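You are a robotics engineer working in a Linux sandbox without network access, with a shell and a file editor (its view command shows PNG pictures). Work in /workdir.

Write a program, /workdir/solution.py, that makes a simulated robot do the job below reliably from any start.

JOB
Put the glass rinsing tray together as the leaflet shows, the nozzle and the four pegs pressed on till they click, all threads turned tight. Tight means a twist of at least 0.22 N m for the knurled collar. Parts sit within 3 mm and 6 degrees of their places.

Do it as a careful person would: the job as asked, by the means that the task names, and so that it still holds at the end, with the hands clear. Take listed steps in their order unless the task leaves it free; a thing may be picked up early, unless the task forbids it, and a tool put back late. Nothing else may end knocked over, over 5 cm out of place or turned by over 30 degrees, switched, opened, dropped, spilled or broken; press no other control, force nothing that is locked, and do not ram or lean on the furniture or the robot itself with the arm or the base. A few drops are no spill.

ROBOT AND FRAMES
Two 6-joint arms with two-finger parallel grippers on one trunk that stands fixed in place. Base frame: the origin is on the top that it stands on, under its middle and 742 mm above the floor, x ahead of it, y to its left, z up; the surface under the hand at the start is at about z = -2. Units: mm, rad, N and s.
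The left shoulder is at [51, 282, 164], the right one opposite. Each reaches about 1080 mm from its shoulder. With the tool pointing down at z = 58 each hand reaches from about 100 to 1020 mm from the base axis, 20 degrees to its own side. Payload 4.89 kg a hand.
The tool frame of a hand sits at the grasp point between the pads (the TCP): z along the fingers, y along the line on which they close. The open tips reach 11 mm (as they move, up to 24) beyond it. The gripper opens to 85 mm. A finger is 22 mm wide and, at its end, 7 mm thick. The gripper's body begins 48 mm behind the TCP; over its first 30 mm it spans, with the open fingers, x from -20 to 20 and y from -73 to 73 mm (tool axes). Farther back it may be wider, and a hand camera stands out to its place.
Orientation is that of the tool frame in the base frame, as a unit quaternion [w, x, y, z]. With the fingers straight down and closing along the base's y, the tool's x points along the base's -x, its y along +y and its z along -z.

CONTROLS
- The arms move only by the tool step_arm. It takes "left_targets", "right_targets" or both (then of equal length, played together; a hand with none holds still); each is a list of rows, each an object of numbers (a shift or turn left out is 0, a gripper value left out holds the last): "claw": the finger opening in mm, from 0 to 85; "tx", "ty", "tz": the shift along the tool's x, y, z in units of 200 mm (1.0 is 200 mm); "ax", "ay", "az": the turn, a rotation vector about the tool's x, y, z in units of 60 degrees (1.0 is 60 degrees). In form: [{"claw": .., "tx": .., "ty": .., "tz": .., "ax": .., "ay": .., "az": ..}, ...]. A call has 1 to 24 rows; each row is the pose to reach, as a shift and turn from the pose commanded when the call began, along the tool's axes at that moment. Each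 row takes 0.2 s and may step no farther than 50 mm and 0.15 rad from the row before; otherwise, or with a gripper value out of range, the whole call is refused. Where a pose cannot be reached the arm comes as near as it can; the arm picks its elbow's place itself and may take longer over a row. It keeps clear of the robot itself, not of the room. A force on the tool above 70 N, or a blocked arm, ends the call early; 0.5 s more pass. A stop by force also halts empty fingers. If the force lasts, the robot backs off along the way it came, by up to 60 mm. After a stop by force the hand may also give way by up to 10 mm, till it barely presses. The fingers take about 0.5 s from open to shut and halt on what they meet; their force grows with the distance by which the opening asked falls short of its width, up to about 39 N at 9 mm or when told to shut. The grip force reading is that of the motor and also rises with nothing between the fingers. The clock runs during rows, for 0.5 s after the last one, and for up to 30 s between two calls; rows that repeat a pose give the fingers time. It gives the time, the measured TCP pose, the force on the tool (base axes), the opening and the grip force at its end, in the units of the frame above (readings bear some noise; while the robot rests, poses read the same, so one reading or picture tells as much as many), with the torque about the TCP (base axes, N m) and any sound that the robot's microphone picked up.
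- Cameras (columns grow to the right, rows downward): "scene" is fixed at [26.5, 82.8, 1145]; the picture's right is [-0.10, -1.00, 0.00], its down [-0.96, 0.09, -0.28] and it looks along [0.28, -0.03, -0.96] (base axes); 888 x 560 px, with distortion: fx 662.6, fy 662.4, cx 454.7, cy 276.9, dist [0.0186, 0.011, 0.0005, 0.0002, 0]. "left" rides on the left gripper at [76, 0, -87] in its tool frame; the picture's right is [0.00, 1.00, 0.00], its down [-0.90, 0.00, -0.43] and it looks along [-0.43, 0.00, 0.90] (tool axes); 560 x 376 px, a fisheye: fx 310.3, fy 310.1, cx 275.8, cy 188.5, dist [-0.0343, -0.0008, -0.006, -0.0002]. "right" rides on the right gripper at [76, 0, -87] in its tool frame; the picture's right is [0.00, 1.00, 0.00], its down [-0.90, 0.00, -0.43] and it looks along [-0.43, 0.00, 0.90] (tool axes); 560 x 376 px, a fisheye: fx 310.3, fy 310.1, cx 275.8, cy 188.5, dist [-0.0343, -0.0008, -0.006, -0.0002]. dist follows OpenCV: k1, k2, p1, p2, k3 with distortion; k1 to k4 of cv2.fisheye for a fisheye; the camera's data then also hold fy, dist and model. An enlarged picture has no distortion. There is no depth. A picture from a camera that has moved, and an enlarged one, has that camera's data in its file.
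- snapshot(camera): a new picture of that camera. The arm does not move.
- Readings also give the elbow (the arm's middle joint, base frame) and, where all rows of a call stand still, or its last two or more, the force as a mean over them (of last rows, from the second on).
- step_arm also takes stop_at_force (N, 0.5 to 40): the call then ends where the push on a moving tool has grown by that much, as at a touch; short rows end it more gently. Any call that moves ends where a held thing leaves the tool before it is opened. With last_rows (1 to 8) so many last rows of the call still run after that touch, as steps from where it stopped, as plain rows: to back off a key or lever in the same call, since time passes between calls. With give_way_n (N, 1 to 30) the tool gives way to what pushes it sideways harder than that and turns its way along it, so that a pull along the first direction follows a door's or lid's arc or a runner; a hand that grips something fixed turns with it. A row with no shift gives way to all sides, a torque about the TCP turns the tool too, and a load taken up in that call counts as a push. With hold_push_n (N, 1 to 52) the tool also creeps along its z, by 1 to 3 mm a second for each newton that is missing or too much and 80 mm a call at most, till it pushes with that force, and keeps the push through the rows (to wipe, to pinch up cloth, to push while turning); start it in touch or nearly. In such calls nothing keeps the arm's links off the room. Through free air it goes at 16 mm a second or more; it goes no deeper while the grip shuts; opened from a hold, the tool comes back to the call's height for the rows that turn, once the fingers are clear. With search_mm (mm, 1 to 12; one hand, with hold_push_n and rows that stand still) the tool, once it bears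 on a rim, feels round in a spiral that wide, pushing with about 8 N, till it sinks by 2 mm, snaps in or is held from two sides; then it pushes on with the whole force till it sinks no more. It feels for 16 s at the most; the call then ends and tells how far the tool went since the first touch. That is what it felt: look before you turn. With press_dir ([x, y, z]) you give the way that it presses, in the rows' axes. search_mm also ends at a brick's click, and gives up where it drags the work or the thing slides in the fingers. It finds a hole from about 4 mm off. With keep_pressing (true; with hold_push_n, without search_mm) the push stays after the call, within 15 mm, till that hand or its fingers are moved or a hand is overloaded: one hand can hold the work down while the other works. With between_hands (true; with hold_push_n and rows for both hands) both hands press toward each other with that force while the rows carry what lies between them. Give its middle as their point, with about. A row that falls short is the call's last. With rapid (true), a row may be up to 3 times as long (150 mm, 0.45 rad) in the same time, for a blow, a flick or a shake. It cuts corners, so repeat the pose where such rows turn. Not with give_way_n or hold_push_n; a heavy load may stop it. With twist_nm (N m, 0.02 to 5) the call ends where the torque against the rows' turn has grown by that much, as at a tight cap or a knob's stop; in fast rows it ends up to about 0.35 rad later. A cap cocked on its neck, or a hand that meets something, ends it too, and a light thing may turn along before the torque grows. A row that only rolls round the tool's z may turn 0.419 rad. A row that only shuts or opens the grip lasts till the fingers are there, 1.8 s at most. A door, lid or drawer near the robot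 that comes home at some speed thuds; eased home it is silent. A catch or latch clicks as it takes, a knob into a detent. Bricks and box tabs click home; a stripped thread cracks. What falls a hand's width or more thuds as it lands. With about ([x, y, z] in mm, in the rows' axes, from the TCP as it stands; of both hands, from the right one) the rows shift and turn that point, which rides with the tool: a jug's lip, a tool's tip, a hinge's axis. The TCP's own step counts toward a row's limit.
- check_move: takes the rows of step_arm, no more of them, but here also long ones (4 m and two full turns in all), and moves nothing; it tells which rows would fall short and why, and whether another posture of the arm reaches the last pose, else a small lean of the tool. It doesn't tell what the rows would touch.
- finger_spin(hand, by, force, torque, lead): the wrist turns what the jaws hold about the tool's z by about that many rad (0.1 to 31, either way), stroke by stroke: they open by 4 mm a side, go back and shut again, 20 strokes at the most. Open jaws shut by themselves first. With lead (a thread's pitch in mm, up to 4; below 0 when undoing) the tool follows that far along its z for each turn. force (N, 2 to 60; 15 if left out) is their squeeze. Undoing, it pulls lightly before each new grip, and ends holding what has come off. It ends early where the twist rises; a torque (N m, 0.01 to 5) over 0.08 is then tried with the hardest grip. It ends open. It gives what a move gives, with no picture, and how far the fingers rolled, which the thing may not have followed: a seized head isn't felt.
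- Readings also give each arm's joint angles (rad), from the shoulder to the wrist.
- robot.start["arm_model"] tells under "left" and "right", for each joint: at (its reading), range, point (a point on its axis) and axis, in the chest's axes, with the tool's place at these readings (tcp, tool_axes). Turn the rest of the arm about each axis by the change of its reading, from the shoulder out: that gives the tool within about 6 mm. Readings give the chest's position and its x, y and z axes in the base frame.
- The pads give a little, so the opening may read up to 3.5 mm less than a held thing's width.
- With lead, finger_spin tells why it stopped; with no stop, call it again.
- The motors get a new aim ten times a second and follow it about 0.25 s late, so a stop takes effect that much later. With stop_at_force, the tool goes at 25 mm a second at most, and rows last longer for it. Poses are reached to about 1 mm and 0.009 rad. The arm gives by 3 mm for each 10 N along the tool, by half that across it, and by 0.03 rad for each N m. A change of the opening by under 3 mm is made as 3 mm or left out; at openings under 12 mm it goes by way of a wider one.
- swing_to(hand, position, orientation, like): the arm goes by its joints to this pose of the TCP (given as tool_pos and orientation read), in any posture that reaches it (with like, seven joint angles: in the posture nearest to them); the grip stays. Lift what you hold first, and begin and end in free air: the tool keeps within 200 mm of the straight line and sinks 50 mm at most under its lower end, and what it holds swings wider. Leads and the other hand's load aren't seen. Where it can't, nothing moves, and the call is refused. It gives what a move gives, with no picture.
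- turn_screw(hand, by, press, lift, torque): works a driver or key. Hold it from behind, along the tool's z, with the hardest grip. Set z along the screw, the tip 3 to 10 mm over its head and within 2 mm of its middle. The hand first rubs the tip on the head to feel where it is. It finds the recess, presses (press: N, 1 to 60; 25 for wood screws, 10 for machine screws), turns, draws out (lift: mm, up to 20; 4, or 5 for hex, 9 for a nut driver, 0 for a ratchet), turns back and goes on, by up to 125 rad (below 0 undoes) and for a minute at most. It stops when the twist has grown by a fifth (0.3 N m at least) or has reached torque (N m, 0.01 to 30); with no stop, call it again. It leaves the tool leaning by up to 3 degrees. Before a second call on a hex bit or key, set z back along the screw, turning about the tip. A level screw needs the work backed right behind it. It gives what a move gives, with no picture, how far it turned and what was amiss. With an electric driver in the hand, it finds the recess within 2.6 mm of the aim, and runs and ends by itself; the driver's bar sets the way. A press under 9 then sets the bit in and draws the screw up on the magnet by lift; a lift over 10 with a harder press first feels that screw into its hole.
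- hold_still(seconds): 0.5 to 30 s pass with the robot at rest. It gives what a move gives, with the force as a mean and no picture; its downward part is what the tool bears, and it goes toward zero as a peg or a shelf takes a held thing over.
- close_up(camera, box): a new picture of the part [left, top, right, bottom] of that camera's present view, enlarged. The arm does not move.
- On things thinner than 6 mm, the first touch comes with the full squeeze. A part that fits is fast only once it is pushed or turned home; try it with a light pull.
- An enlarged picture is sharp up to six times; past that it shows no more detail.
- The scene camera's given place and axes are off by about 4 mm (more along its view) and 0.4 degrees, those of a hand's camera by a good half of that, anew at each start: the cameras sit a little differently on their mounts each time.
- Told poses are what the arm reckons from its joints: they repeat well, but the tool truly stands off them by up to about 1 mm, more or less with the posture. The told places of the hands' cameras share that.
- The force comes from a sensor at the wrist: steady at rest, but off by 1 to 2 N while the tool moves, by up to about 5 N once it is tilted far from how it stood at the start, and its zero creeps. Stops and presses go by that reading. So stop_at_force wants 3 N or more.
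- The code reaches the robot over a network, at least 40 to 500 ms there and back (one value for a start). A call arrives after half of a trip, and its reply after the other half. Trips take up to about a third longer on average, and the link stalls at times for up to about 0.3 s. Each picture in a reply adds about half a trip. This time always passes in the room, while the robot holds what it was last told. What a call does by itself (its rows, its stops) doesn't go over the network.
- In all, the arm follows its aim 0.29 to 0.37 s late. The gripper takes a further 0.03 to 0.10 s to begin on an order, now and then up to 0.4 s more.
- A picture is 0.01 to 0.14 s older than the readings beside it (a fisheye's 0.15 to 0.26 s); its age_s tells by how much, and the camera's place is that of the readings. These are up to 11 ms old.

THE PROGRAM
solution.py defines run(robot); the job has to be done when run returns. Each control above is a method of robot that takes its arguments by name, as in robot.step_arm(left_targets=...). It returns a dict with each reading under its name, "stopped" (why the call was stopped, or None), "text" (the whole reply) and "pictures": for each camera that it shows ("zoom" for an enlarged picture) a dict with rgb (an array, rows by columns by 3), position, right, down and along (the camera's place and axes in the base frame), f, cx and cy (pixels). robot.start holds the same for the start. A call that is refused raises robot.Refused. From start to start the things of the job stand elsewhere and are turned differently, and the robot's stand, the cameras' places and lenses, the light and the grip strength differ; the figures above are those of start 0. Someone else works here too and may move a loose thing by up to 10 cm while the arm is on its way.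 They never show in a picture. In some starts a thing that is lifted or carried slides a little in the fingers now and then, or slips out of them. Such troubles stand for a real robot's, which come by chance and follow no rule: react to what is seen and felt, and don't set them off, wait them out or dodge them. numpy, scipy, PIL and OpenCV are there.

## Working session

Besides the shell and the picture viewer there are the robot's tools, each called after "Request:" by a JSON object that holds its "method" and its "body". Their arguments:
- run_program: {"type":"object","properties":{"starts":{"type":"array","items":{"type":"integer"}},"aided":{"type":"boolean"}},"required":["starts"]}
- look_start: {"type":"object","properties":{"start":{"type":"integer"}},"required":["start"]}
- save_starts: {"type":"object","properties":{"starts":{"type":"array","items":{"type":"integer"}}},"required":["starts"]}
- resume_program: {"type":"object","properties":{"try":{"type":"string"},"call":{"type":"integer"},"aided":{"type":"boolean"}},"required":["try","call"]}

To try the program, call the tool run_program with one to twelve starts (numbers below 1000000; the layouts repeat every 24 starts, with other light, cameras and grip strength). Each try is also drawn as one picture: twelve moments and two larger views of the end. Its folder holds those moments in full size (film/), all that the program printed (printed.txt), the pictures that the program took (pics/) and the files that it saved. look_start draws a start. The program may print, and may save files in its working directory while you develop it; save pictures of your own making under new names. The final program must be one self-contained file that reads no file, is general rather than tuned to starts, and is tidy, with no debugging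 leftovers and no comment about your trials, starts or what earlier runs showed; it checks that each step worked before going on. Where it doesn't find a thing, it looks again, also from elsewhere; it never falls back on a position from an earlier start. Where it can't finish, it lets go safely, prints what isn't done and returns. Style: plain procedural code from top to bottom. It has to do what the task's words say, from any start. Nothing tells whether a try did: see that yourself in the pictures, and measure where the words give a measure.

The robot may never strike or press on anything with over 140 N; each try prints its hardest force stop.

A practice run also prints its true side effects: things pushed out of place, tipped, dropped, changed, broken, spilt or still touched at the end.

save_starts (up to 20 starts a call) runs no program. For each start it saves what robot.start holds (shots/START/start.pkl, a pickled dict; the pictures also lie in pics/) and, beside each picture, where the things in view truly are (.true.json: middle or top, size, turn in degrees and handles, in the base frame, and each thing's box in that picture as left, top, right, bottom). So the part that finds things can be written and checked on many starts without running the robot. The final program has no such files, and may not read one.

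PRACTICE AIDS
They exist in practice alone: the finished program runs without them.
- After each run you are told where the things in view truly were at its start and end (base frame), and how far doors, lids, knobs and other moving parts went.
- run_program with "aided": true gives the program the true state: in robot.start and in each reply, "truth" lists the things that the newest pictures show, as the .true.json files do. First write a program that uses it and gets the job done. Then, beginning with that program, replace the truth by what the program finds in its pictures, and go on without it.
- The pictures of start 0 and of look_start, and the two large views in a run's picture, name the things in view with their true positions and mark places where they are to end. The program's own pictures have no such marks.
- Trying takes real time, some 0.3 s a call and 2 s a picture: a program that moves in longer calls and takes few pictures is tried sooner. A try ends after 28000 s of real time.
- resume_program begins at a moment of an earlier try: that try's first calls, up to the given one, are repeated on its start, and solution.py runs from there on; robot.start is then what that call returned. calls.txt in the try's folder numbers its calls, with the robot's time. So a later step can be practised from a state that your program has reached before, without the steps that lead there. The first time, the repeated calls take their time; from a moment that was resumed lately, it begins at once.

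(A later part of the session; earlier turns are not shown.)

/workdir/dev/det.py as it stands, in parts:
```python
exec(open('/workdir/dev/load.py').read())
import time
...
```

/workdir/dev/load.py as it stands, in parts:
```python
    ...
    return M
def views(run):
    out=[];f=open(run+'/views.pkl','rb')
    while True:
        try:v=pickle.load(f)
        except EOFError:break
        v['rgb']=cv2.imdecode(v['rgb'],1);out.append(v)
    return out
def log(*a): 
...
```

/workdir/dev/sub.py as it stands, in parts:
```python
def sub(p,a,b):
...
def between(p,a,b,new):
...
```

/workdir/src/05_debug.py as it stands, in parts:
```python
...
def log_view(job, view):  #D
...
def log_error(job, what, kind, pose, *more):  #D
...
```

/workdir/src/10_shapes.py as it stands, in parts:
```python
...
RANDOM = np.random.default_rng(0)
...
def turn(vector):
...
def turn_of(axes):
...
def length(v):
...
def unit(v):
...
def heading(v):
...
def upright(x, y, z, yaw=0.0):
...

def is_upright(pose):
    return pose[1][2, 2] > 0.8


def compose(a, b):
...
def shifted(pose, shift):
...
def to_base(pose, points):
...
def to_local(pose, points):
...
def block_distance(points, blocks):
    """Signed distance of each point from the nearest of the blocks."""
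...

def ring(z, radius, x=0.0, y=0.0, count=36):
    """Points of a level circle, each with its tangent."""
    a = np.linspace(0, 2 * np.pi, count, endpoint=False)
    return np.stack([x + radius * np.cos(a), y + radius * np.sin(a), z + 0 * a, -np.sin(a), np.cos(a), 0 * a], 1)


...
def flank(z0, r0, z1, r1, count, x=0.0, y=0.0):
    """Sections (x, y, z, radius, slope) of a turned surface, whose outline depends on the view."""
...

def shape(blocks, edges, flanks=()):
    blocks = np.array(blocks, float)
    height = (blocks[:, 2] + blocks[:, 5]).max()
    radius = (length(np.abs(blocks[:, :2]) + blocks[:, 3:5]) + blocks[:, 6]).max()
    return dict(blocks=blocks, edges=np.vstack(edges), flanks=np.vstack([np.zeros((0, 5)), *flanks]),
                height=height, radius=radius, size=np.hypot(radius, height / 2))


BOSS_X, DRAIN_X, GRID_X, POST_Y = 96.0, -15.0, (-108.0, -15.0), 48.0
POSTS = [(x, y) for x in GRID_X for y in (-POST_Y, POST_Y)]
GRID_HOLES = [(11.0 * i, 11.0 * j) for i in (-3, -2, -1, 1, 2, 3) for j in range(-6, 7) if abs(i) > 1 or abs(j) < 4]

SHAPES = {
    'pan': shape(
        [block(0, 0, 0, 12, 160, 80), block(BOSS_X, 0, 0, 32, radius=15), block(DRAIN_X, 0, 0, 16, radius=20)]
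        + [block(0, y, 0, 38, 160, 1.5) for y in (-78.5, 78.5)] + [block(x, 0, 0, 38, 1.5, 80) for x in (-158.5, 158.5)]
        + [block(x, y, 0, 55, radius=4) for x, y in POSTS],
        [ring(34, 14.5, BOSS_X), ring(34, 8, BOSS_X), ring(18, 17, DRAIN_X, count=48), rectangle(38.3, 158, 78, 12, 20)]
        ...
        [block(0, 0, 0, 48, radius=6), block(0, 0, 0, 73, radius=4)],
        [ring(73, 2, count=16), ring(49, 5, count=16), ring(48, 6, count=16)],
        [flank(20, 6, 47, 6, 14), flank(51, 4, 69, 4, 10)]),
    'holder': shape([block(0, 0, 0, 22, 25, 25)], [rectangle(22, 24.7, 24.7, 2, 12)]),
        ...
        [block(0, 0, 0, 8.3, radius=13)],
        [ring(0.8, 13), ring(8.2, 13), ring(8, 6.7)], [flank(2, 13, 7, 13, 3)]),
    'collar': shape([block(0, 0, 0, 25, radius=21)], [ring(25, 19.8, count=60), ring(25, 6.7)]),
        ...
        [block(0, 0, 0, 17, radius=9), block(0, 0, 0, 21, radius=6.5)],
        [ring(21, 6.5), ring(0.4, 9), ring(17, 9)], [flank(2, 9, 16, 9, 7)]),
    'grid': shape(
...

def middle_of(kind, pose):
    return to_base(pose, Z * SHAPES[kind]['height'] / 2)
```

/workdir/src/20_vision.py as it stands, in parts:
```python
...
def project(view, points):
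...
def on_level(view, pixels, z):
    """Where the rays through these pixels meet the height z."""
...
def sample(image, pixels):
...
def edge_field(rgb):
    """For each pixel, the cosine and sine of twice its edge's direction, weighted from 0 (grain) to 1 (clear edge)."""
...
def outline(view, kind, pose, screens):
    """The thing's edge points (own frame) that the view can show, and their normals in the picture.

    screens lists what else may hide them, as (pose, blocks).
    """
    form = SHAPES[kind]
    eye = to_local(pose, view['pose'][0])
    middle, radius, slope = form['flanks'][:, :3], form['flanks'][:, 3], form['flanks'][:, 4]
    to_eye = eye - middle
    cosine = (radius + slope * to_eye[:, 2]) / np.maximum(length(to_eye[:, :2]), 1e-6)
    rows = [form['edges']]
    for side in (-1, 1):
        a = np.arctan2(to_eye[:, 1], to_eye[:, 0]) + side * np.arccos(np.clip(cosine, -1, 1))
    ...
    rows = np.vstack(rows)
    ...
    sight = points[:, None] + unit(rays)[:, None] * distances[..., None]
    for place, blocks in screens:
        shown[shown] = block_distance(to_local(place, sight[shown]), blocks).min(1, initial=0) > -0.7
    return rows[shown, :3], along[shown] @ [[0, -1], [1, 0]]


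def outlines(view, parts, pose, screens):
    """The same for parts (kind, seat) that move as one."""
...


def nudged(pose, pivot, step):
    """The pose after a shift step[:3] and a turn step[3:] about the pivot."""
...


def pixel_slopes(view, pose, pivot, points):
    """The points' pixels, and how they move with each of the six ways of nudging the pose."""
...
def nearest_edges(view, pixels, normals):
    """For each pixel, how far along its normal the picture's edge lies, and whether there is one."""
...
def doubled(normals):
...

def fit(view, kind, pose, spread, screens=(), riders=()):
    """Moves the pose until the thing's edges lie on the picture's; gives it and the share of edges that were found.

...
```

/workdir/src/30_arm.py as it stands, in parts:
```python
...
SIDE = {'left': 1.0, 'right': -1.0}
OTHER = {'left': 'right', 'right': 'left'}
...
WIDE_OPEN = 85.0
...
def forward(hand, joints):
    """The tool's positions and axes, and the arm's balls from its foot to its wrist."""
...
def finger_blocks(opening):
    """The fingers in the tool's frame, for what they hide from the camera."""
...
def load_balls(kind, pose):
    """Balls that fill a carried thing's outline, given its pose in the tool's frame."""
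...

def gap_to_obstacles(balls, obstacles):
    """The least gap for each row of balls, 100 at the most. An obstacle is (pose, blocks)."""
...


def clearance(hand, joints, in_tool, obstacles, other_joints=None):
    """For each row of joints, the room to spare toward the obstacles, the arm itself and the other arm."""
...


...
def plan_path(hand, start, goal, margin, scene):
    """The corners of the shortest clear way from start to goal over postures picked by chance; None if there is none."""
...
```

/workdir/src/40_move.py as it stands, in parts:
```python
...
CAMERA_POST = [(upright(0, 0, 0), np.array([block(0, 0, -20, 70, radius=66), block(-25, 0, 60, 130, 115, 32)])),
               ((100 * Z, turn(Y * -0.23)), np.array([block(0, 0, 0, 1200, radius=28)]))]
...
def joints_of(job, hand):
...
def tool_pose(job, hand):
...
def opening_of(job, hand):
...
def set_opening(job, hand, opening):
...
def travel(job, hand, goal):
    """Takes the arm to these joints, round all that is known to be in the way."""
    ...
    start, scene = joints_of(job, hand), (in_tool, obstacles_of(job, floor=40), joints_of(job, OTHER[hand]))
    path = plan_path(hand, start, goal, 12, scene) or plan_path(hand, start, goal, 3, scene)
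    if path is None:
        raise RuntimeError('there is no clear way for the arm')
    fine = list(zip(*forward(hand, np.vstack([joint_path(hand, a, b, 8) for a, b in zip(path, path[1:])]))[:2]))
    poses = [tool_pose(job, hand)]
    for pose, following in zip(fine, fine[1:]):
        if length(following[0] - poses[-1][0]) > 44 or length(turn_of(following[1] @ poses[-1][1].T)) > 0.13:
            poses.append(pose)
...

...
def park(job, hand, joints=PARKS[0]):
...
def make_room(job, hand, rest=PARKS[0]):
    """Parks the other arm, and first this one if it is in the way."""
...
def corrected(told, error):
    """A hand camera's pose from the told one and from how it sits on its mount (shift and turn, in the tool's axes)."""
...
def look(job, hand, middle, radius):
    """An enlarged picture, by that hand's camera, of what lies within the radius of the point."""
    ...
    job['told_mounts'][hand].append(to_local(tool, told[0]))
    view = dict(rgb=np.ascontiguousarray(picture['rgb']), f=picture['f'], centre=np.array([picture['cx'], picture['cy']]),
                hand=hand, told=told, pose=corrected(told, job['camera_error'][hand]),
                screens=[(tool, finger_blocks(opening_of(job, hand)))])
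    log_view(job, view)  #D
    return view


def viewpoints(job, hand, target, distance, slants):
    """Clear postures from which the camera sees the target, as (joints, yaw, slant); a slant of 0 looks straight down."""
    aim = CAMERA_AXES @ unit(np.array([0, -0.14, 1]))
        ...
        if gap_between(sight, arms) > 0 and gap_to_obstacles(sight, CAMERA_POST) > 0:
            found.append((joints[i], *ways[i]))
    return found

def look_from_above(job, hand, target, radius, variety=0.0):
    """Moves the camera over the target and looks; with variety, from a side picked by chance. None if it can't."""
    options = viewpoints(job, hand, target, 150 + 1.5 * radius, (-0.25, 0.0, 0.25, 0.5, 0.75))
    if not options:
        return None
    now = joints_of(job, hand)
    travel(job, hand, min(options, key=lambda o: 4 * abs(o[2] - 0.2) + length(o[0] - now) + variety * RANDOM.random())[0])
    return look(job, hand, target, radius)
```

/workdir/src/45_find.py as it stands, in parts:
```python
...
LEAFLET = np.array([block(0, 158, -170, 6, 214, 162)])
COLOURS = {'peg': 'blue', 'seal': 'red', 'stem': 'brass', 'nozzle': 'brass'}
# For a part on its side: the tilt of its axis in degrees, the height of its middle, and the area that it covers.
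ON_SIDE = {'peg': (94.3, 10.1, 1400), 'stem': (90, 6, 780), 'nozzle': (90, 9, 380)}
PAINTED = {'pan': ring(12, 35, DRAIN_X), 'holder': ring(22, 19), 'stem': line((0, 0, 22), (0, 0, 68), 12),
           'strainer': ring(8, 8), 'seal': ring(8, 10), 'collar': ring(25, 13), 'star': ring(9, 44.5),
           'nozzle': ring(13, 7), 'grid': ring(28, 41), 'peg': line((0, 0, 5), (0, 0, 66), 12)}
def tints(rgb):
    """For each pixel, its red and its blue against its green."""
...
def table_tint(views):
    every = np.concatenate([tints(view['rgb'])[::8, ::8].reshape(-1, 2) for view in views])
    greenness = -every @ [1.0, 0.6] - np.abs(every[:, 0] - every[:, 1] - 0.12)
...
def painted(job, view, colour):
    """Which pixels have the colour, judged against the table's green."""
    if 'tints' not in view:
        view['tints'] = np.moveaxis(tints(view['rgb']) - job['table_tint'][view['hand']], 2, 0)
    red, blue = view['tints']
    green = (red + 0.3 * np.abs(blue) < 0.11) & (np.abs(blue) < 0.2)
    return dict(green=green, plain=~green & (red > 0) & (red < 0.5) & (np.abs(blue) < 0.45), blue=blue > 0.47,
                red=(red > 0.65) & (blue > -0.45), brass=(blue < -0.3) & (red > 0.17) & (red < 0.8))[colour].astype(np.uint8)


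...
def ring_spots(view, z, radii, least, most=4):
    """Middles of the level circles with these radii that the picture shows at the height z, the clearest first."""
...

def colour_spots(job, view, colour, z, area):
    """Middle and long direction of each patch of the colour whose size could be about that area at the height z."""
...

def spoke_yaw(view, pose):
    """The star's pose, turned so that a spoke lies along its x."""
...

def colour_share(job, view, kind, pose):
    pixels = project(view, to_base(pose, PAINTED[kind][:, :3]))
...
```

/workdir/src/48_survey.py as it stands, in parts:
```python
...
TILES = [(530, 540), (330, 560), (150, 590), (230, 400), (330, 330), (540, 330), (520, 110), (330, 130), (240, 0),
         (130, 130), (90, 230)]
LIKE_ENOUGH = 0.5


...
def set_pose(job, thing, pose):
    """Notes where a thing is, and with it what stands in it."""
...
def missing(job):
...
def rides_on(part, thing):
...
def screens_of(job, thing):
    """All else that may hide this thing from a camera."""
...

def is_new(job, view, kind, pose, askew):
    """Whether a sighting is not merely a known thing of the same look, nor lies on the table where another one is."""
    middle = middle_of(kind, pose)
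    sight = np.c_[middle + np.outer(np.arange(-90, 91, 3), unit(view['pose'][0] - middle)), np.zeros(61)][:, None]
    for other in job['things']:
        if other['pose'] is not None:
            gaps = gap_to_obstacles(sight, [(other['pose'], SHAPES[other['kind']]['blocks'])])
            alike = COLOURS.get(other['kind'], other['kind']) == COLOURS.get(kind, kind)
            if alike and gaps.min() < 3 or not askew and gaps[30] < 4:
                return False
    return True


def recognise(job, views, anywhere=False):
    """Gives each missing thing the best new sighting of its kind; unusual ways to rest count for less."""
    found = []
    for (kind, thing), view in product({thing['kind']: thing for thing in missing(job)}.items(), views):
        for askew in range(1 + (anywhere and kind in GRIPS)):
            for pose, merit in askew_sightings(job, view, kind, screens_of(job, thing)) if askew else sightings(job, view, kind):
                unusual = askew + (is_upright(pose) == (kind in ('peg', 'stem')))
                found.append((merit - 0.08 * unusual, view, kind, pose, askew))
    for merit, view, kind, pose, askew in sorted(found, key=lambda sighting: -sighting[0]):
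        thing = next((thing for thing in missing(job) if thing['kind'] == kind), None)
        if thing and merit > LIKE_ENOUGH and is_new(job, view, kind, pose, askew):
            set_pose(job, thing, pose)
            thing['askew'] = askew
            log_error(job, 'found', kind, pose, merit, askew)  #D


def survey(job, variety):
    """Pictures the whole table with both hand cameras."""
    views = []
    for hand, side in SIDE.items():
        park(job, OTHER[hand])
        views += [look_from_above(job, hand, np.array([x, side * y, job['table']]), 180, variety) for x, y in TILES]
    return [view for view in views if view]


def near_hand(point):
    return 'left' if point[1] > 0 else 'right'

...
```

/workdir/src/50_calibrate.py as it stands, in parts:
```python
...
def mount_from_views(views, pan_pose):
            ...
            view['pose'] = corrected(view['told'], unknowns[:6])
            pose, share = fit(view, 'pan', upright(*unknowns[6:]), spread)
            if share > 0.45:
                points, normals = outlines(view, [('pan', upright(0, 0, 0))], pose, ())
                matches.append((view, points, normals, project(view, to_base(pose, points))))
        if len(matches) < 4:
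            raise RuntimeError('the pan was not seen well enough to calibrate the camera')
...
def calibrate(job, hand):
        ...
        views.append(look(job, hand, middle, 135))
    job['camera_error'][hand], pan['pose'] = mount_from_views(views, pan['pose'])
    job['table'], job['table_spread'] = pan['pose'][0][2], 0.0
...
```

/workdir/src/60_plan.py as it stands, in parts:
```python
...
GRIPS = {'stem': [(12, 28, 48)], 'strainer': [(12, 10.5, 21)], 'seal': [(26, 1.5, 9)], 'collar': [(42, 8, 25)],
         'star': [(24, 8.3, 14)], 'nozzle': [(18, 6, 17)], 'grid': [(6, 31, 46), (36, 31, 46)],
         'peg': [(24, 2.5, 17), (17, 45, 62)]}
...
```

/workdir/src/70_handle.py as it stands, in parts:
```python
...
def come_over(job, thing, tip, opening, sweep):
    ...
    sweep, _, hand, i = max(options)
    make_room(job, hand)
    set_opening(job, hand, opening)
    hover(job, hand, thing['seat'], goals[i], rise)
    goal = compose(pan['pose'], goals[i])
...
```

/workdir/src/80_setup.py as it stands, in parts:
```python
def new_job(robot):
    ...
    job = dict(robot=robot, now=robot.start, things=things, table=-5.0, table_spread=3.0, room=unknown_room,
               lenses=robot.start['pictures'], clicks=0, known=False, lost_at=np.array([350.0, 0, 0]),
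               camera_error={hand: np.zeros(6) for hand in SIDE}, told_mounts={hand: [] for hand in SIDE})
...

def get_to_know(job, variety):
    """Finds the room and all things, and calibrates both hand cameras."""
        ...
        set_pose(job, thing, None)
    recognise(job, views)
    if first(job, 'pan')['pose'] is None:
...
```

View /workdir/v/a.png

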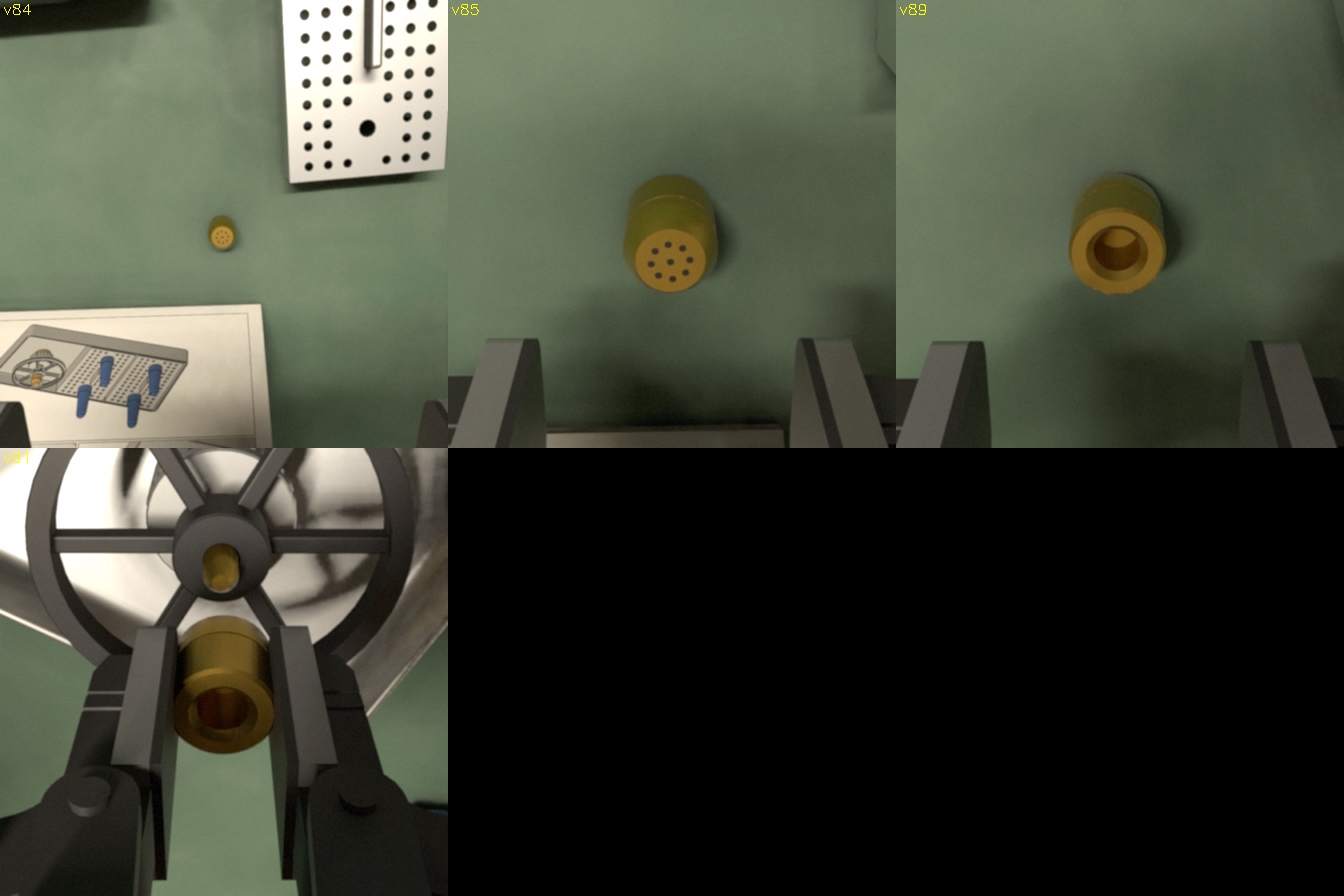

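```bash
cd /workdir && cp -r src dev/src_020 && python3 - <<'E'
exec(open('dev/sub.py').read())
sub('10_shapes.py','''def is_upright(pose):
    return pose[1][2, 2] > 0.8
''','''def tilt_of(pose):
    return np.degrees(np.arccos(np.clip(pose[1][2, 2], -1, 1)))


def is_upright(pose):
    return tilt_of(pose) < 40
''')
between('10_shapes.py','def shape(','BOSS_X, DRAIN_X','''def shape(blocks, edges, flanks=()):
    """Blocks stand for a thing's bulk, edges and flanks for its look."""
    corners = np.unique(np.vstack([ring(z + c * half_z, radius, x + a * half_x, y + b * half_y, 16)[:, :3]
                                   for x, y, z, half_x, half_y, half_z, radius in blocks
                                   for a, b, c in product((-1, 1), repeat=3)]), axis=0)
    height, radius = corners[:, 2].max(), length(corners[:, :2]).max()
    return dict(blocks=np.array(blocks, float), edges=np.vstack(edges), flanks=np.vstack([np.zeros((0, 5)), *flanks]),
                corners=corners, height=height, radius=radius, size=np.hypot(radius, height / 2))


''')
sub('10_shapes.py','''        [ring(73, 2, count=16), ring(49, 5, count=16), ring(48, 6, count=16)],
        [flank(20, 6, 47, 6, 14), flank(51, 4, 69, 4, 10)]),''','''        [ring(73, 2, count=16), ring(49, 5, count=16), ring(48, 6, count=16), ring(0.4, 5.4, count=16)],
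        [flank(3, 6, 47, 6, 18), flank(51, 4, 69, 4, 10)]),''')
sub('10_shapes.py','''[ring(0.8, 13), ring(8.2, 13), ring(8, 6.7)]''','''[ring(0.6, 13), ring(8.2, 13), ring(8, 6.7), ring(0.3, 6.7)]''')
sub('10_shapes.py','''        [ring(21, 6.5), ring(0.4, 9), ring(17, 9)], [flank(2, 9, 16, 9, 7)]),''','''        [ring(21, 6.5), ring(21, 0.7, count=6), ring(0.3, 9), ring(17, 9), ring(0, 5.7), ring(0.6, 4.3, count=18)],
        [flank(2, 9, 16, 9, 7)]),''')
between('10_shapes.py','def middle_of',None,'''def middle_of(kind, pose):
    return to_base(pose, Z * SHAPES[kind]['height'] / 2)


def lowest_of(kind, up):
    """How far the thing's lowest point lies above its origin, given the way up in its own frame."""
    return (SHAPES[kind]['corners'] @ up).min()


def resting(kind, x, y, z, yaw, tilt):
    """The pose of a thing that rests with its middle over the point, its axis tilted by so many degrees toward yaw."""
    axes = turn(Z * yaw) @ turn(Y * np.radians(tilt))
    return np.r_[(x, y) - axes[:2, 2] * SHAPES[kind]['height'] / 2, z - lowest_of(kind, axes[2])], axes

''')

between('20_vision.py','def fit(',None,'''def blurred_field(view, blur):
    """The picture's edge field, blurred over about that many pixels."""
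    grade = int(np.clip(round(np.log(blur / 0.6) / np.log(1.4)), 0, 8))
    if ('field', grade) not in view:
        view['field', grade] = cv2.GaussianBlur(view['field'], (0, 0), 0.6 * 1.4 ** grade)
    return view['field', grade]


def rough_step(seen, pose, pivot, spread):
    """The nudge that lays the outlines roughly on the pictures' edges, found by ever finer tries."""
    motions = [pixel_slopes(view, pose, pivot, points) for view, points, _ in seen]
    blur = max(np.sqrt(np.square(slopes * spread).sum((1, 2)).mean()) for _, slopes in motions) / 5
    best, scale = np.zeros((1, 6)), 1.0
    while scale * blur > 0.25:
        tries = np.vstack([best, best[np.arange(600) % len(best)] + RANDOM.normal(size=(600, 6)) * spread * scale])
        merit = sum((sample(blurred_field(view, scale * blur), pixels + np.moveaxis(slopes @ tries.T, 2, 0))
                     * doubled(normals)).sum((1, 2)) for (view, _, normals), (pixels, slopes) in zip(seen, motions))
        best, scale = tries[np.argsort(-merit)[:12]], scale * 0.55
    return best[0]


def fit(views, kind, pose, spread, screens=(), riders=()):
    """Moves the pose until the thing's edges lie on the pictures'; gives it and the share of edges that were found.

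    spread is how unsure the pose is: three shifts and three turns in the axes that the poses are given in.
    riders are the parts (kind, seat) that are fast on the thing.
    """
    parts, spread, pivot = [(kind, upright(0, 0, 0)), *riders], np.array(spread, float), middle_of(kind, pose)
    seen = outlines(views, parts, pose, screens)
    if not seen:
        return pose, 0.0
    step = rough_step(seen, pose, pivot, spread)
    seen = outlines(views, parts, nudged(pose, pivot, step), screens)
    for _ in range(6):
        stiffness, pull, hits = np.eye(6), -step / np.maximum(spread, 1e-9), []
        for view, points, normals in seen:
            pixels, slopes = pixel_slopes(view, nudged(pose, pivot, step), pivot + step[:3], points)
            offset, found = nearest_edges(view, pixels, normals)
            weight, a = found / (1 + (offset / 0.7) ** 2), np.einsum('ni,nij->nj', normals, slopes) * spread
            stiffness, pull = stiffness + a.T @ (a * weight[:, None]), pull + a.T @ (weight * offset)
            hits += list(found & (np.abs(offset) < max(1.2, 0.25 * view['f'] / length(pivot - view['pose'][0]))))
            view['last'] = (pixels, normals, offset, found, points)  #D
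        step = step + spread * np.linalg.solve(stiffness, pull)
    return nudged(pose, pivot, step), float(np.sum(hits) / max(len(hits), 40 * len(views)))
''')
between('20_vision.py','def outlines(','def nudged','''def outlines(views, parts, pose, screens):
    """For each view that shows parts (kind, seat) which move as one: the view, their edge points and the normals."""
    screens, seen = [(compose(pose, seat), SHAPES[kind]['blocks']) for kind, seat in parts] + list(screens), []
    for view in views:
        points, normals = zip(*(outline(view, kind, compose(pose, seat), screens + view['screens']) for kind, seat in parts))
        if sum(map(len, points)) >= 20:
            seen.append((view, np.vstack([to_base(seat, own) for (_, seat), own in zip(parts, points)]), np.vstack(normals)))
    return seen


''')
sub('20_vision.py','''    for place, blocks in screens:
        shown[shown] = block_distance(to_local(place, sight[shown]), blocks).min(1, initial=0) > -0.7
''','''    shown[shown] = gap_to_obstacles(np.pad(sight[shown], ((0, 0), (0, 0), (0, 1))), screens, 1) > -0.7
''')
# gap_to_obstacles moves to the shapes
between('30_arm.py','def gap_to_obstacles','def clearance','')
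sub('10_shapes.py','def ring(z,','''def gap_to_obstacles(balls, obstacles, far=40.0):
    """The least gap for each row of balls (x, y, z, radius), far at the most. An obstacle is (pose, blocks)."""
    gaps = np.full(balls.shape[:2], float(far))
    for pose, blocks in obstacles:
        local = to_local(pose, balls[..., :3])
        extent = blocks[:, 3:6] + blocks[:, 6:] * [1, 1, 0]
        outside = np.maximum((blocks[:, :3] - extent).min(0) - local, local - (blocks[:, :3] + extent).max(0))
        near = outside.max(-1) - balls[..., 3] < far
        if near.any():
            gaps[near] = np.minimum(gaps[near], block_distance(local[near], blocks) - balls[near][:, 3])
    return gaps.min(1)


def ring(z,''')
sub('40_move.py','''    view = dict(rgb=np.ascontiguousarray(picture['rgb']), f=picture['f'], centre=np.array([picture['cx'], picture['cy']]),
                hand=hand, told=told, pose=corrected(told, job['camera_error'][hand]),
                screens=[(tool, finger_blocks(opening_of(job, hand)))])
    log_view(job, view)  #D
    return view
''','''    rgb = np.ascontiguousarray(picture['rgb'])
    view = dict(rgb=rgb, f=picture['f'], centre=np.array([picture['cx'], picture['cy']]), hand=hand, told=told,
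                pose=corrected(told, job['camera_error'][hand]), screens=[(tool, finger_blocks(opening_of(job, hand)))])
    log_view(job, view)  #D
    return dict(view, field=edge_field(rgb), smooth=cv2.GaussianBlur(rgb.astype(np.float32), (0, 0), 0.8), tints=tints(rgb))
''')
sub('/workdir/dev/load.py',"out.append(v)\n","out.append(Lazy(v))\n")
sub('/workdir/dev/load.py',"def views(run):",'''class Lazy(dict):
    def __missing__(s,k):
        r=s['rgb'];s.update(field=edge_field(r),smooth=cv2.GaussianBlur(r.astype(np.float32),(0,0),0.8),tints=tints(r))
        return dict.__getitem__(s,k) if k in s else {}[k]
def views(run):''')
E
cat dev/det.py dev/plan_test.py dev/why.py
```

```text
exec(open('/workdir/dev/load.py').read())
import time
from multiprocessing import Pool
cv2.setNumThreads(1)
def one(s):
    t0=time.time()
    V=views(survey_run(s));T=truths(V);V=V[:22]
    job=dict(table=-5.0,table_spread=3.0,table_tint={h:table_tint([v for v in V if v['hand']==h]) for h in SIDE})
    measure_room(job,V)
    L=[t for t in T if t['name']=='leaflet'][0]
    w=job['room'][0][0];lf=job['room'][1][0];Lp=true_pose(L)
    out='%d wall %.0f %.0f gap %.0f leaf %s %.0f |'%(s,w[0][0],np.degrees(heading(w[1][:,0])),-to_local(w,to_base(Lp,np.array([[-210,76,0],[210,76,0],[0,96,0]])))[:,0].max(),to_local(Lp,lf[0])[:2].round(),np.degrees(heading(lf[1][:,0]))-L['yaw'])
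    for k in ('pan','holder','strainer','seal','collar','star','nozzle','grid','peg'):
        S=[x for v in V for x in sightings(job,v,k)]
        C=np.array([t['centre'] for t in T if NAMES.get(t['name'])==k])
        good=[[] for c in C];bad=[0]
        for p,a in S:
            d=length((middle_of(k,p)-C)[:,:2])
            (good[d.argmin()] if d.min()<12 else bad).append(a)
        out+=' %s %d/%d'%(k[:4],100*min(max(g+[0]) for g in good),100*max(bad))
    return out+' %.0fs'%(time.time()-t0),cv2.resize(255*job['green'].T[::-1,::-1],None,fx=.5,fy=.5)
if __name__=='__main__':
    R=Pool(2).map(one,[int(a) for a in sys.argv[1:]] or range(24,48))
    for r in R: print(r[0])
    cv2.imwrite('v/a.png',tile([cv2.cvtColor(r[1],cv2.COLOR_GRAY2BGR) for r in R],6))
exec(open('/workdir/dev/load.py').read())
exec(open('/workdir/src/90_run.py').read())
import time
from multiprocessing import Pool
cv2.setNumThreads(1)
def make_job(s):
    import os
    f=f'/workdir/dev/cache/job{s}.pkl'
    job=pickle.load(open(f,'rb'))
    for t in job['things']: t.update(fast=False,askew=False)
    return job
def d(pl): return '%s%.0f/%.0f/%.0f'%(pl['hand'][0],[tuple(q) for q in PARKS].index(tuple(pl['other'])),np.degrees(np.arctan2(pl['grasp'][1][2,0],-pl['grasp'][1][2,2])),pl['cost'])+'*'*(pl['width']!=GRIPS[pl['thing']['kind']][0][0])
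def pp(h,a,b,*sc): return plan_path(h,a,b,12,sc) or plan_path(h,a,b,3,sc)
def paths(job,pl):
    h,t=pl['hand'],pl['thing'];w=pl['width'];g=compose(t['pose'],pl['grasp'])
    J=inverse(h,[backed_off(g,APPROACH),shifted(g,50*Z),shifted(compose(pl['place'],pl['grasp']),Z*(50 if pl['seat'] is None else FITS[t['kind']][0]+25-pl['seat'][0][2]))])
    o=''
    if pp(OTHER[h],PARKS[0],pl['other'],hand_balls(85),obstacles_of(job,floor=40),PARKS[0]) is None:o+='!P'
    if pp(h,PARKS[0],J[0],hand_balls(w+PLAY),obstacles_of(job,floor=40),pl['other']) is None:o+='!A'
    if pp(h,J[1],J[2],np.vstack([hand_balls(w),load_balls(t['kind'],invert(pl['grasp']))]),obstacles_of(job,[t],floor=40),pl['other']) is None:o+='!B'
    return o
def one(s):
    job=make_job(s);t0=time.time()
    out='%d'%(s%24)
    for k,*spot in STEPS:
        try:
            for i in range(3):
                pl=plan_step(job,k,spot,0);t=pl['thing'];p=paths(job,pl)
                if pl['seat'] is not None: break
                out+=' [%s%s]'%(d(pl),p);t['pose']=pl['place']
            if pl['cost']>5.5 or p or i: out+=' %s:'%k[:3]+d(pl)+p
        except RuntimeError:
            t=next(t for t in job['things'] if t['kind']==k and t['base']!='pan');out+=' %s:NONE%s'%(k,np.round(middle_of(k,t['pose'])[:2]))
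        t.update(base='pan',seat=upright(*spot));set_pose(job,first(job,'pan'),first(job,'pan')['pose'])
    return out+' %.0fs'%(time.time()-t0)
if __name__=='__main__':
    for r in Pool(2).map(one,[int(a)%24+24 for a in sys.argv[1:]] or range(24,48)): print(r)
__name__='x'
exec(open('/workdir/dev/plan_test.py').read())
np.set_printoptions(suppress=True,precision=2,linewidth=200)
def why(job,t,hand,pose,oj,op):
    J=inverse(hand,[pose])
    if np.isnan(J[0,0]): return 'nan'
    arm,tool=robot_balls(hand,J,hand_balls(op));al=np.concatenate([arm+[0,0,0,8],tool],1)[0]
    def pair(a,b):
        d=length(a[:,None,:3]-b[None,:,:3])-a[:,None,3]-b[None,:,3]
        i,j=np.unravel_index(d.argmin(),d.shape);return d.min(),i,j
    ob=obstacles_of(job,[t]);g=[gap_to_obstacles(al[None,5:],[o])[0] for o in ob]
    own=pair(al[18:],arm[0,:9]);ot=pair(al[5:],np.concatenate(robot_balls(OTHER[hand],oj,hand_balls(85)),1)[0]);fo=pair(tool[0,4:],arm[0,13:20])
    return min([(round(min(g)),'obs',int(np.argmin(g))),(round(own[0]-19),'own',int(own[1]+18),int(own[2])),(round(ot[0]-19),'oth',int(ot[1]+5),int(ot[2])),(round(fo[0]-5),'fore')])
```

```bash
cd /workdir && python3 - <<'E'
exec(open('dev/sub.py').read())
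# ---- find
between('45_find.py',"COLOURS = ","PAINTED = ",'''COLOURS = {**dict.fromkeys(SHAPES, 'plain'), 'peg': 'blue', 'seal': 'red', 'stem': 'brass', 'nozzle': 'brass'}
# The height and the radii of the circles by which a plain part is spotted while it stands upright.
CIRCLES = {'collar': (25, (6.7, 19.8)), 'strainer': (8, (15,)), 'star': (9, (41.7, 47.3))}
''')
sub('45_find.py',"tints(view['rgb'])[::8, ::8]","view['tints'][::8, ::8]")
sub('45_find.py','''    if 'tints' not in view:
        view['tints'] = np.moveaxis(tints(view['rgb']) - job['table_tint'][view['hand']], 2, 0)
    red, blue = view['tints']
    green = (red + 0.3 * np.abs(blue) < 0.11) & (np.abs(blue) < 0.2)
    return dict(green=green, plain=~green & (red > 0) & (red < 0.5) & (np.abs(blue) < 0.45), blue=blue > 0.47,
                red=(red > 0.65) & (blue > -0.45), brass=(blue < -0.3) & (red > 0.17) & (red < 0.8))[colour].astype(np.uint8)
''','''    if 'colours' not in view:
        red, blue = np.moveaxis(view['tints'] - job['table_tint'][view['hand']], 2, 0)
        green = (red + 0.3 * np.abs(blue) < 0.11) & (np.abs(blue) < 0.2)
        view['colours'] = dict(green=green, plain=~green & (red > 0) & (red < 0.5) & (np.abs(blue) < 0.45), blue=blue > 0.47,
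                               red=(red > 0.65) & (blue > -0.45), brass=(blue < -0.3) & (red > 0.17) & (red < 0.8))
    return view['colours'][colour].astype(np.uint8)
''')
between('45_find.py','def colour_spots','def spoke_yaw','''def colour_spots(job, view, kind, z):
    """Middle and long direction, at the height z, of each patch of about this kind's colour and size that is no known thing."""
    mask = cv2.morphologyEx(painted(job, view, COLOURS[kind]), cv2.MORPH_CLOSE, np.ones((7, 7)))
    for thing in job['things']:
        if thing['pose'] is not None and COLOURS[thing['kind']] == COLOURS[kind]:
            corners = project(view, to_base(thing['pose'], SHAPES[thing['kind']]['corners']))
            cv2.fillConvexPoly(mask, cv2.convexHull(np.clip(corners, -9000, 9000).astype(np.int32)), 0)
    labels = cv2.connectedComponents(cv2.morphologyEx(mask, cv2.MORPH_OPEN, np.ones((5, 5))))[1]
    area, spots = SHAPES[kind]['radius'] * (SHAPES[kind]['height'] + 1.5 * SHAPES[kind]['radius']), []
    for i in np.flatnonzero(np.bincount(labels.ravel())[1:] > 60) + 1:
        points = on_level(view, np.argwhere(labels == i)[:, ::-1], z)
        if 0.13 < len(points) * (length(points.mean(0) - view['pose'][0]) / view['f']) ** 2 / area < 3:
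            spots.append((points.mean(0), heading(np.linalg.eigh(np.cov(points[:, :2].T))[1][:, 1])))
    return spots


def guesses(job, view, kind, z, tilt):
    """Rough poses of what may be a thing of this kind that rests at the height z with this tilt."""
    if kind == 'pan':
        return [shifted(upright(*boss[:2], z, heading(boss - drain)), -BOSS_X * unit((boss - drain) * [1, 1, 0]))
                for boss, drain in product(ring_spots(view, z + 34, (8, 14.5), 0.35), ring_spots(view, z + 18, (17,), 0.35))
                if abs(length((boss - drain)[:2]) - BOSS_X + DRAIN_X) < 6]
    if kind == 'grid':
        return [upright(*(a + b)[:2] / 2, z, heading(a - b) + np.pi / 2)
                for a, b in combinations(ring_spots(view, z + 28, (5.2,), 0.5, 12), 2) if abs(length(a - b) - 2 * POST_Y) < 4]
    if kind == 'holder':
        return [upright(*spot[:2], z, yaw) for spot, _ in colour_spots(job, view, 'stem', z + 44) for yaw in np.arange(4) * np.pi / 8]
    if kind in CIRCLES and tilt == 0:
        return [upright(*spot[:2], z) for spot in ring_spots(view, z + CIRCLES[kind][0], CIRCLES[kind][1], 0.25)]
    middle = middle_of(kind, resting(kind, 0, 0, z, 0, tilt))
    turns = np.radians(np.arange(0, 360, 360 if tilt % 180 == 0 else 180 if kind in ('peg', 'stem') else 24))
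    return [resting(kind, *spot[:2], z, yaw + more, tilt) for spot, yaw in colour_spots(job, view, kind, middle[2]) for more in turns]


''')
between('45_find.py','def colour_share',None,'''def colour_share(job, views, kind, pose):
    points = to_base(pose, PAINTED[kind][None, :, :3])
    return np.median([sample(painted(job, view, COLOURS[kind]), project(view, points)).mean() for view in views])


def likeness(job, views, kind, pose, spreads, screens, riders=(), least_colour=0.0):
    """Fits the thing to the pictures; gives its pose and how well its edges and its colour agree, from 0 to 1."""
    for spread in spreads:
        pose, share = fit(views, kind, pose, spread, screens, riders)
    colour = np.clip(1.5 * colour_share(job, views, kind, pose), least_colour, 1)
    return spoke_yaw(views[0], pose) if kind == 'star' else pose, share * colour
''')
# ---- survey
sub('48_survey.py','LIKE_ENOUGH = 0.5\n','''# The tilts in degrees at which things come to rest, the usual one first, and the heights at which a fallen part is sought.
TILTS = {**dict.fromkeys(SHAPES, (0,)), 'peg': (94.3, 0), 'stem': (90, 0), 'strainer': (0, 125, 90), 'seal': (0, 90),
         'collar': (0, 90, 180), 'nozzle': (0, 90, 180)}
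HEIGHTS = (0, 4, 12, 21, 31, 41, 52, 64, 78)
LIKE_ENOUGH = 0.5
''')
between('48_survey.py','def is_new',None,'''def is_new(job, view, kind, pose, askew):
    """Whether a sighting is over the table, not merely a known thing of the same look, nor where another one is."""
    middle, eye = middle_of(kind, pose), view['pose'][0]
    if (cv2.pointPolygonTest(job['table_corners'], middle[:2].tolist(), True) < -15
            or gap_to_obstacles(np.c_[np.linspace(middle, eye, 30), np.zeros(30)][None], job['room'] + CAMERA_POST) < -5):
        return False
    sight = np.c_[middle + np.outer(np.arange(-90, 91, 3), unit(eye - middle)), np.zeros(61)][:, None]
    for other in job['things']:
        if other['pose'] is not None:
            gaps = gap_to_obstacles(sight, [(other['pose'], SHAPES[other['kind']]['blocks'])])
            alike = other['kind'] == kind or COLOURS[other['kind']] == COLOURS[kind] != 'plain'
            if alike and gaps.min() < 3 or not askew and gaps[30] < 4:
                return False
    return True


def sightings(job, views, thing, fallen):
    """What may be the thing in these pictures of one place. A fallen part may rest in any way, also askew on others."""
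    kind, others, found = thing['kind'], screens_of(job, thing), []
    for view, (tilt, height) in product(views, product(TILTS[kind], HEIGHTS) if fallen else [(TILTS[kind][0], 0)]):
        usual = (4, 2.4 / SHAPES[kind]['size']) if tilt % 180 else (2.5, 0)
        shift, spin = {'pan': (1.5, 0.02), 'grid': (1, 0.02), 'holder': (5, 0.12)}.get(kind, usual)
        spreads = [(shift, shift, job['table_spread'], 0, 0, spin)]
        if height:
            spreads = [(3, 3, 4, 0.17, 0.17, 0.05 + spin), (1, 1, 2, 0.07, 0.07, 0.02)]
        for pose in guesses(job, view, kind, job['table'] + height, tilt):
            borne = not height or gap_to_obstacles(load_balls(kind, pose)[None], others) < 10
            if borne and colour_share(job, views, kind, pose) > 0.1 and is_new(job, view, kind, pose, height > 0):
                pose, merit = likeness(job, views, kind, pose, spreads, others, least_colour=0.8 * (height > 0))
                merit -= 0.08 * (height > 0) + 0.05 * (tilt != TILTS[kind][0])
                found.append(dict(merit=merit, view=view, kind=kind, pose=pose, askew=height > 0))
    return found


def adopt(job, found):
    """Gives each missing thing the best new sighting of its kind."""
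    for seen in sorted(found, key=lambda seen: -seen['merit']):
        thing = next((thing for thing in missing(job) if thing['kind'] == seen['kind']), None)
        if thing and seen['merit'] > LIKE_ENOUGH and is_new(job, seen['view'], seen['kind'], seen['pose'], seen['askew']):
            set_pose(job, thing, seen['pose'])
            thing['askew'] = seen['askew']
            log_error(job, 'found', seen['kind'], seen['pose'], seen['merit'], seen['askew'])  #D


def scan(job, views, fallen):
    """The sightings of all that is missing, picture by picture."""
    sought = {thing['kind']: thing for thing in missing(job)}
    return [seen for view in views for kind in sought for seen in sightings(job, [view], sought[kind], fallen and kind in GRIPS)]


def survey(job, variety):
    """Pictures the whole table with both hand cameras."""
    views = []
    for hand, side in SIDE.items():
        make_room(job, hand)
        for x, y in TILES:
            views += look_from_above(job, hand, np.array([x, side * y, job['table']]), 180, variety)
    return views


def nearest_first(point):
    return sorted(SIDE, key=lambda hand: -SIDE[hand] * point[1])


def examine(job, thing, middle):
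    """Looks from three sides at what may be a missing thing, to learn whether it is and how it rests."""
    size = SHAPES[thing['kind']]['size']
    for hand in nearest_first(middle):
        make_room(job, hand)
        set_opening(job, hand, WIDE_OPEN)
        views = look_round(job, hand, middle, size + 50, 3, viewpoints(job, hand, middle, 210 + size, (0.15, 0.5)))
        if views:
            found = sightings(job, views, thing, thing['kind'] in GRIPS)
            log('examined', thing['kind'], middle, sorted({(round(tilt_of(s['pose']) / 30) * 30, s['askew']): round(s['merit'], 2) for s in sorted(found, key=lambda s: s['merit'])}.items(), key=lambda i: -i[1])[:5])  #D
            return adopt(job, found)


def search(job, point):
    """Looks for what is missing: round the point from several sides, then all over the table."""
    near, far = nearest_first(point)
    for hand, variety in ((near, 0), (near, 6), (far, 0), (None, 3)):
        if hand:
            make_room(job, hand)
            set_opening(job, hand, WIDE_OPEN)
        views = look_from_above(job, hand, np.r_[point[:2], job['table']], 190, variety) if hand else survey(job, variety)
        tried = []
        for seen in sorted(scan(job, views, True), key=lambda seen: -seen['merit']):
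            middle = middle_of(seen['kind'], seen['pose'])
            thing = next((thing for thing in missing(job) if thing['kind'] == seen['kind']), None)
            if thing and seen['merit'] > 0.3 and len(tried) < 1 + len(views) ** 0.5 and all(length((middle - other)[:2]) > 40 for other in tried):
                tried.append(middle)
                examine(job, thing, middle)
        if not missing(job):
            return
    raise RuntimeError('the %s was not found' % missing(job)[0]['kind'])


def confirm(job, views, thing, *spreads):
    """Corrects a resting thing's pose by the pictures; tells whether it is there."""
    riders = [(part['kind'], part['seat']) for part in job['things'] if rides_on(part, thing)]
    pose, merit = likeness(job, views, thing['kind'], thing['pose'], spreads, screens_of(job, thing), riders, 0.85)
    log_error(job, 'confirm', thing['kind'], pose, merit, 'moved', pose[0] - thing['pose'][0])  #D
    if merit > LIKE_ENOUGH:
        set_pose(job, thing, pose)
    return merit > LIKE_ENOUGH
''')
# ---- looking
between('40_move.py','def look_from_above',None,'''def look_from_above(job, hand, target, radius, variety=0.0):
    """Moves the camera over the target and looks; with variety, from a side picked by chance. Gives one view or none."""
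    options = viewpoints(job, hand, target, 150 + 1.5 * radius, (-0.25, 0.0, 0.25, 0.5, 0.75))
    if not options:
        return []
    now, variety = joints_of(job, hand), variety + 2 * job['failures']
    travel(job, hand, min(options, key=lambda o: 4 * abs(o[1] - 0.2) + length(o[0] - now) + variety * RANDOM.random())[0])
    return [look(job, hand, target, radius)]


def look_round(job, hand, target, radius, count, options):
    """Looks at the target from so many of the viewpoints, as unlike each other as may be."""
    if len(options) < count:
        return []
    axes, chosen = forward(hand, [option[0] for option in options])[1].reshape(-1, 9), [RANDOM.integers(len(options))]
    while len(chosen) < count:
        chosen.append(length(axes[:, None] - axes[chosen]).min(1).argmax())
    views = []
    for joints in sorted((options[i][0] for i in chosen), key=lambda joints: joints[5]):
        travel(job, hand, joints)
        views.append(look(job, hand, target, radius))
    return views
''')
sub('40_move.py','as (joints, yaw, slant)','as (joints, slant)')
sub('40_move.py','found.append((joints[i], *ways[i]))','found.append((joints[i], ways[i][1]))')
sub('40_move.py','''    path = plan_path(hand, start, goal, 12, scene) or plan_path(hand, start, goal, 3, scene)
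    if path is None:
        raise RuntimeError('there is no clear way for the arm')
''','''    for margin in (min(12 + 6 * job['failures'], 30), 8, 3):
        path = plan_path(hand, start, goal, margin, scene)
        if path:
            break
    else:
        raise RuntimeError('there is no clear way for the arm')
''')
sub('40_move.py','''    poses = [tool_pose(job, hand)]
''','''    poses, pace = [tool_pose(job, hand)], 0.6 if load else 1.0
''')
sub('40_move.py',"> 44 or length(turn_of(following[1] @ poses[-1][1].T)) > 0.13:","> 44 * pace or length(turn_of(following[1] @ poses[-1][1].T)) > 0.13 * pace:")
# ---- calibrate
sub('50_calibrate.py',"fit(view, 'pan'","fit([view], 'pan'")
sub('50_calibrate.py','''                points, normals = outlines(view, [('pan', upright(0, 0, 0))], pose, ())
                matches.append((view, points, normals, project(view, to_base(pose, points))))
''','''                matches += [(view, points, normals, project(view, to_base(pose, points)))
                            for _, points, normals in outlines([view], [('pan', upright(0, 0, 0))], pose, ())]
''')
between('50_calibrate.py',"    park(job, OTHER[hand])","    job['camera_error'][hand], pan",'''    make_room(job, hand)
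    views = look_round(job, hand, middle, 135, 7, viewpoints(job, hand, middle, 290, (-0.3, 0.1, 0.55)))
''')
# ---- setup
sub('80_setup.py',"clicks=0, known=False,","clicks=0, failures=0, known=False,")
sub('80_setup.py',"def get_to_know(job, variety):","def get_to_know(job):")
sub('80_setup.py',"survey(job, variety)","survey(job, 0)")
t=open('src/80_setup.py').read().replace("recognise(job, views)","adopt(job, scan(job, views, False))");open('src/80_setup.py','w').write(t)
sub('/workdir/dev/det.py',"S=[x for v in V for x in sightings(job,v,k)]","S=[(x['pose'],x['merit']) for v in V for x in sightings(job,[v],dict(kind=k),False)]")
sub('/workdir/dev/det.py',"job=dict(table=-5.0,","job=dict(things=[],table=-5.0,")
E
nproc; OMP_NUM_THREADS=1 python3 dev/det.py | cut -d'|' -f2
```

```text
2
 pan 99/35 hold 100/41 stra 87/45 seal 97/0 coll 100/57 star 97/26 nozz 91/50 grid 99/16 peg 76/44 10s
 pan 93/29 hold 100/41 stra 87/51 seal 100/0 coll 100/54 star 96/24 nozz 87/50 grid 99/26 peg 75/38 10s
 pan 97/32 hold 95/37 stra 86/39 seal 97/0 coll 100/66 star 98/21 nozz 84/56 grid 99/18 peg 80/33 11s
 pan 97/40 hold 100/42 stra 90/43 seal 98/0 coll 100/69 star 99/24 nozz 92/51 grid 100/14 peg 74/35 11s
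 pan 99/40 hold 100/37 stra 89/48 seal 99/0 coll 100/64 star 88/32 nozz 86/56 grid 100/21 peg 75/51 11s
 pan 95/31 hold 95/45 stra 89/45 seal 96/0 coll 100/63 star 97/33 nozz 91/51 grid 100/20 peg 77/24 11s
 pan 98/41 hold 100/35 stra 86/50 seal 97/0 coll 100/58 star 98/30 nozz 90/42 grid 100/17 peg 74/21 10s
 pan 98/35 hold 100/33 stra 86/54 seal 98/0 coll 100/67 star 98/19 nozz 89/49 grid 100/19 peg 79/5 10s
 pan 96/36 hold 100/35 stra 87/50 seal 98/0 coll 100/57 star 97/23 nozz 88/61 grid 98/18 peg 77/29 10s
 pan 96/10 hold 100/47 stra 90/49 seal 96/0 coll 100/68 star 90/28 nozz 92/67 grid 100/16 peg 70/48 10s
 pan 97/37 hold 100/33 stra 88/48 seal 97/0 coll 100/64 star 96/26 nozz 89/50 grid 96/15 peg 71/48 10s
 pan 95/34 hold 100/39 stra 88/41 seal 96/0 coll 100/56 star 96/32 nozz 92/60 grid 100/13 peg 64/17 10s
 pan 90/16 hold 100/45 stra 91/62 seal 94/0 coll 100/64 star 90/23 nozz 78/52 grid 97/18 peg 73/42 10s
 pan 95/35 hold 100/42 stra 90/38 seal 100/0 coll 100/66 star 93/27 nozz 87/62 grid 100/14 peg 68/52 10s
 pan 97/38 hold 100/37 stra 90/46 seal 97/0 coll 100/71 star 87/31 nozz 93/39 grid 100/16 peg 69/25 10s
 pan 99/37 hold 100/35 stra 85/40 seal 97/0 coll 98/71 star 93/22 nozz 88/45 grid 100/24 peg 73/30 10s
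 pan 94/11 hold 100/50 stra 89/52 seal 100/0 coll 100/64 star 97/26 nozz 91/50 grid 100/12 peg 78/0 10s
 pan 95/30 hold 100/54 stra 91/45 seal 95/0 coll 100/65 star 92/25 nozz 85/60 grid 99/14 peg 78/57 10s
 pan 99/40 hold 100/37 stra 88/41 seal 96/0 coll 100/60 star 98/21 nozz 92/48 grid 100/15 peg 79/41 10s
 pan 96/28 hold 100/37 stra 90/47 seal 96/0 coll 100/70 star 91/23 nozz 83/47 grid 96/17 peg 73/59 10s
 pan 98/35 hold 100/52 stra 87/49 seal 97/0 coll 100/59 star 97/21 nozz 85/55 grid 97/14 peg 80/20 11s
 pan 100/36 hold 100/37 stra 89/45 seal 98/0 coll 100/66 star 95/21 nozz 92/53 grid 98/39 peg 66/37 10s
 pan 96/27 hold 100/50 stra 89/38 seal 97/0 coll 100/62 star 99/16 nozz 86/55 grid 98/13 peg 76/33 10s
 pan 98/40 hold 100/35 stra 91/53 seal 99/0 coll 100/65 star 98/34 nozz 91/54 grid 100/28 peg 65/17 10s
```

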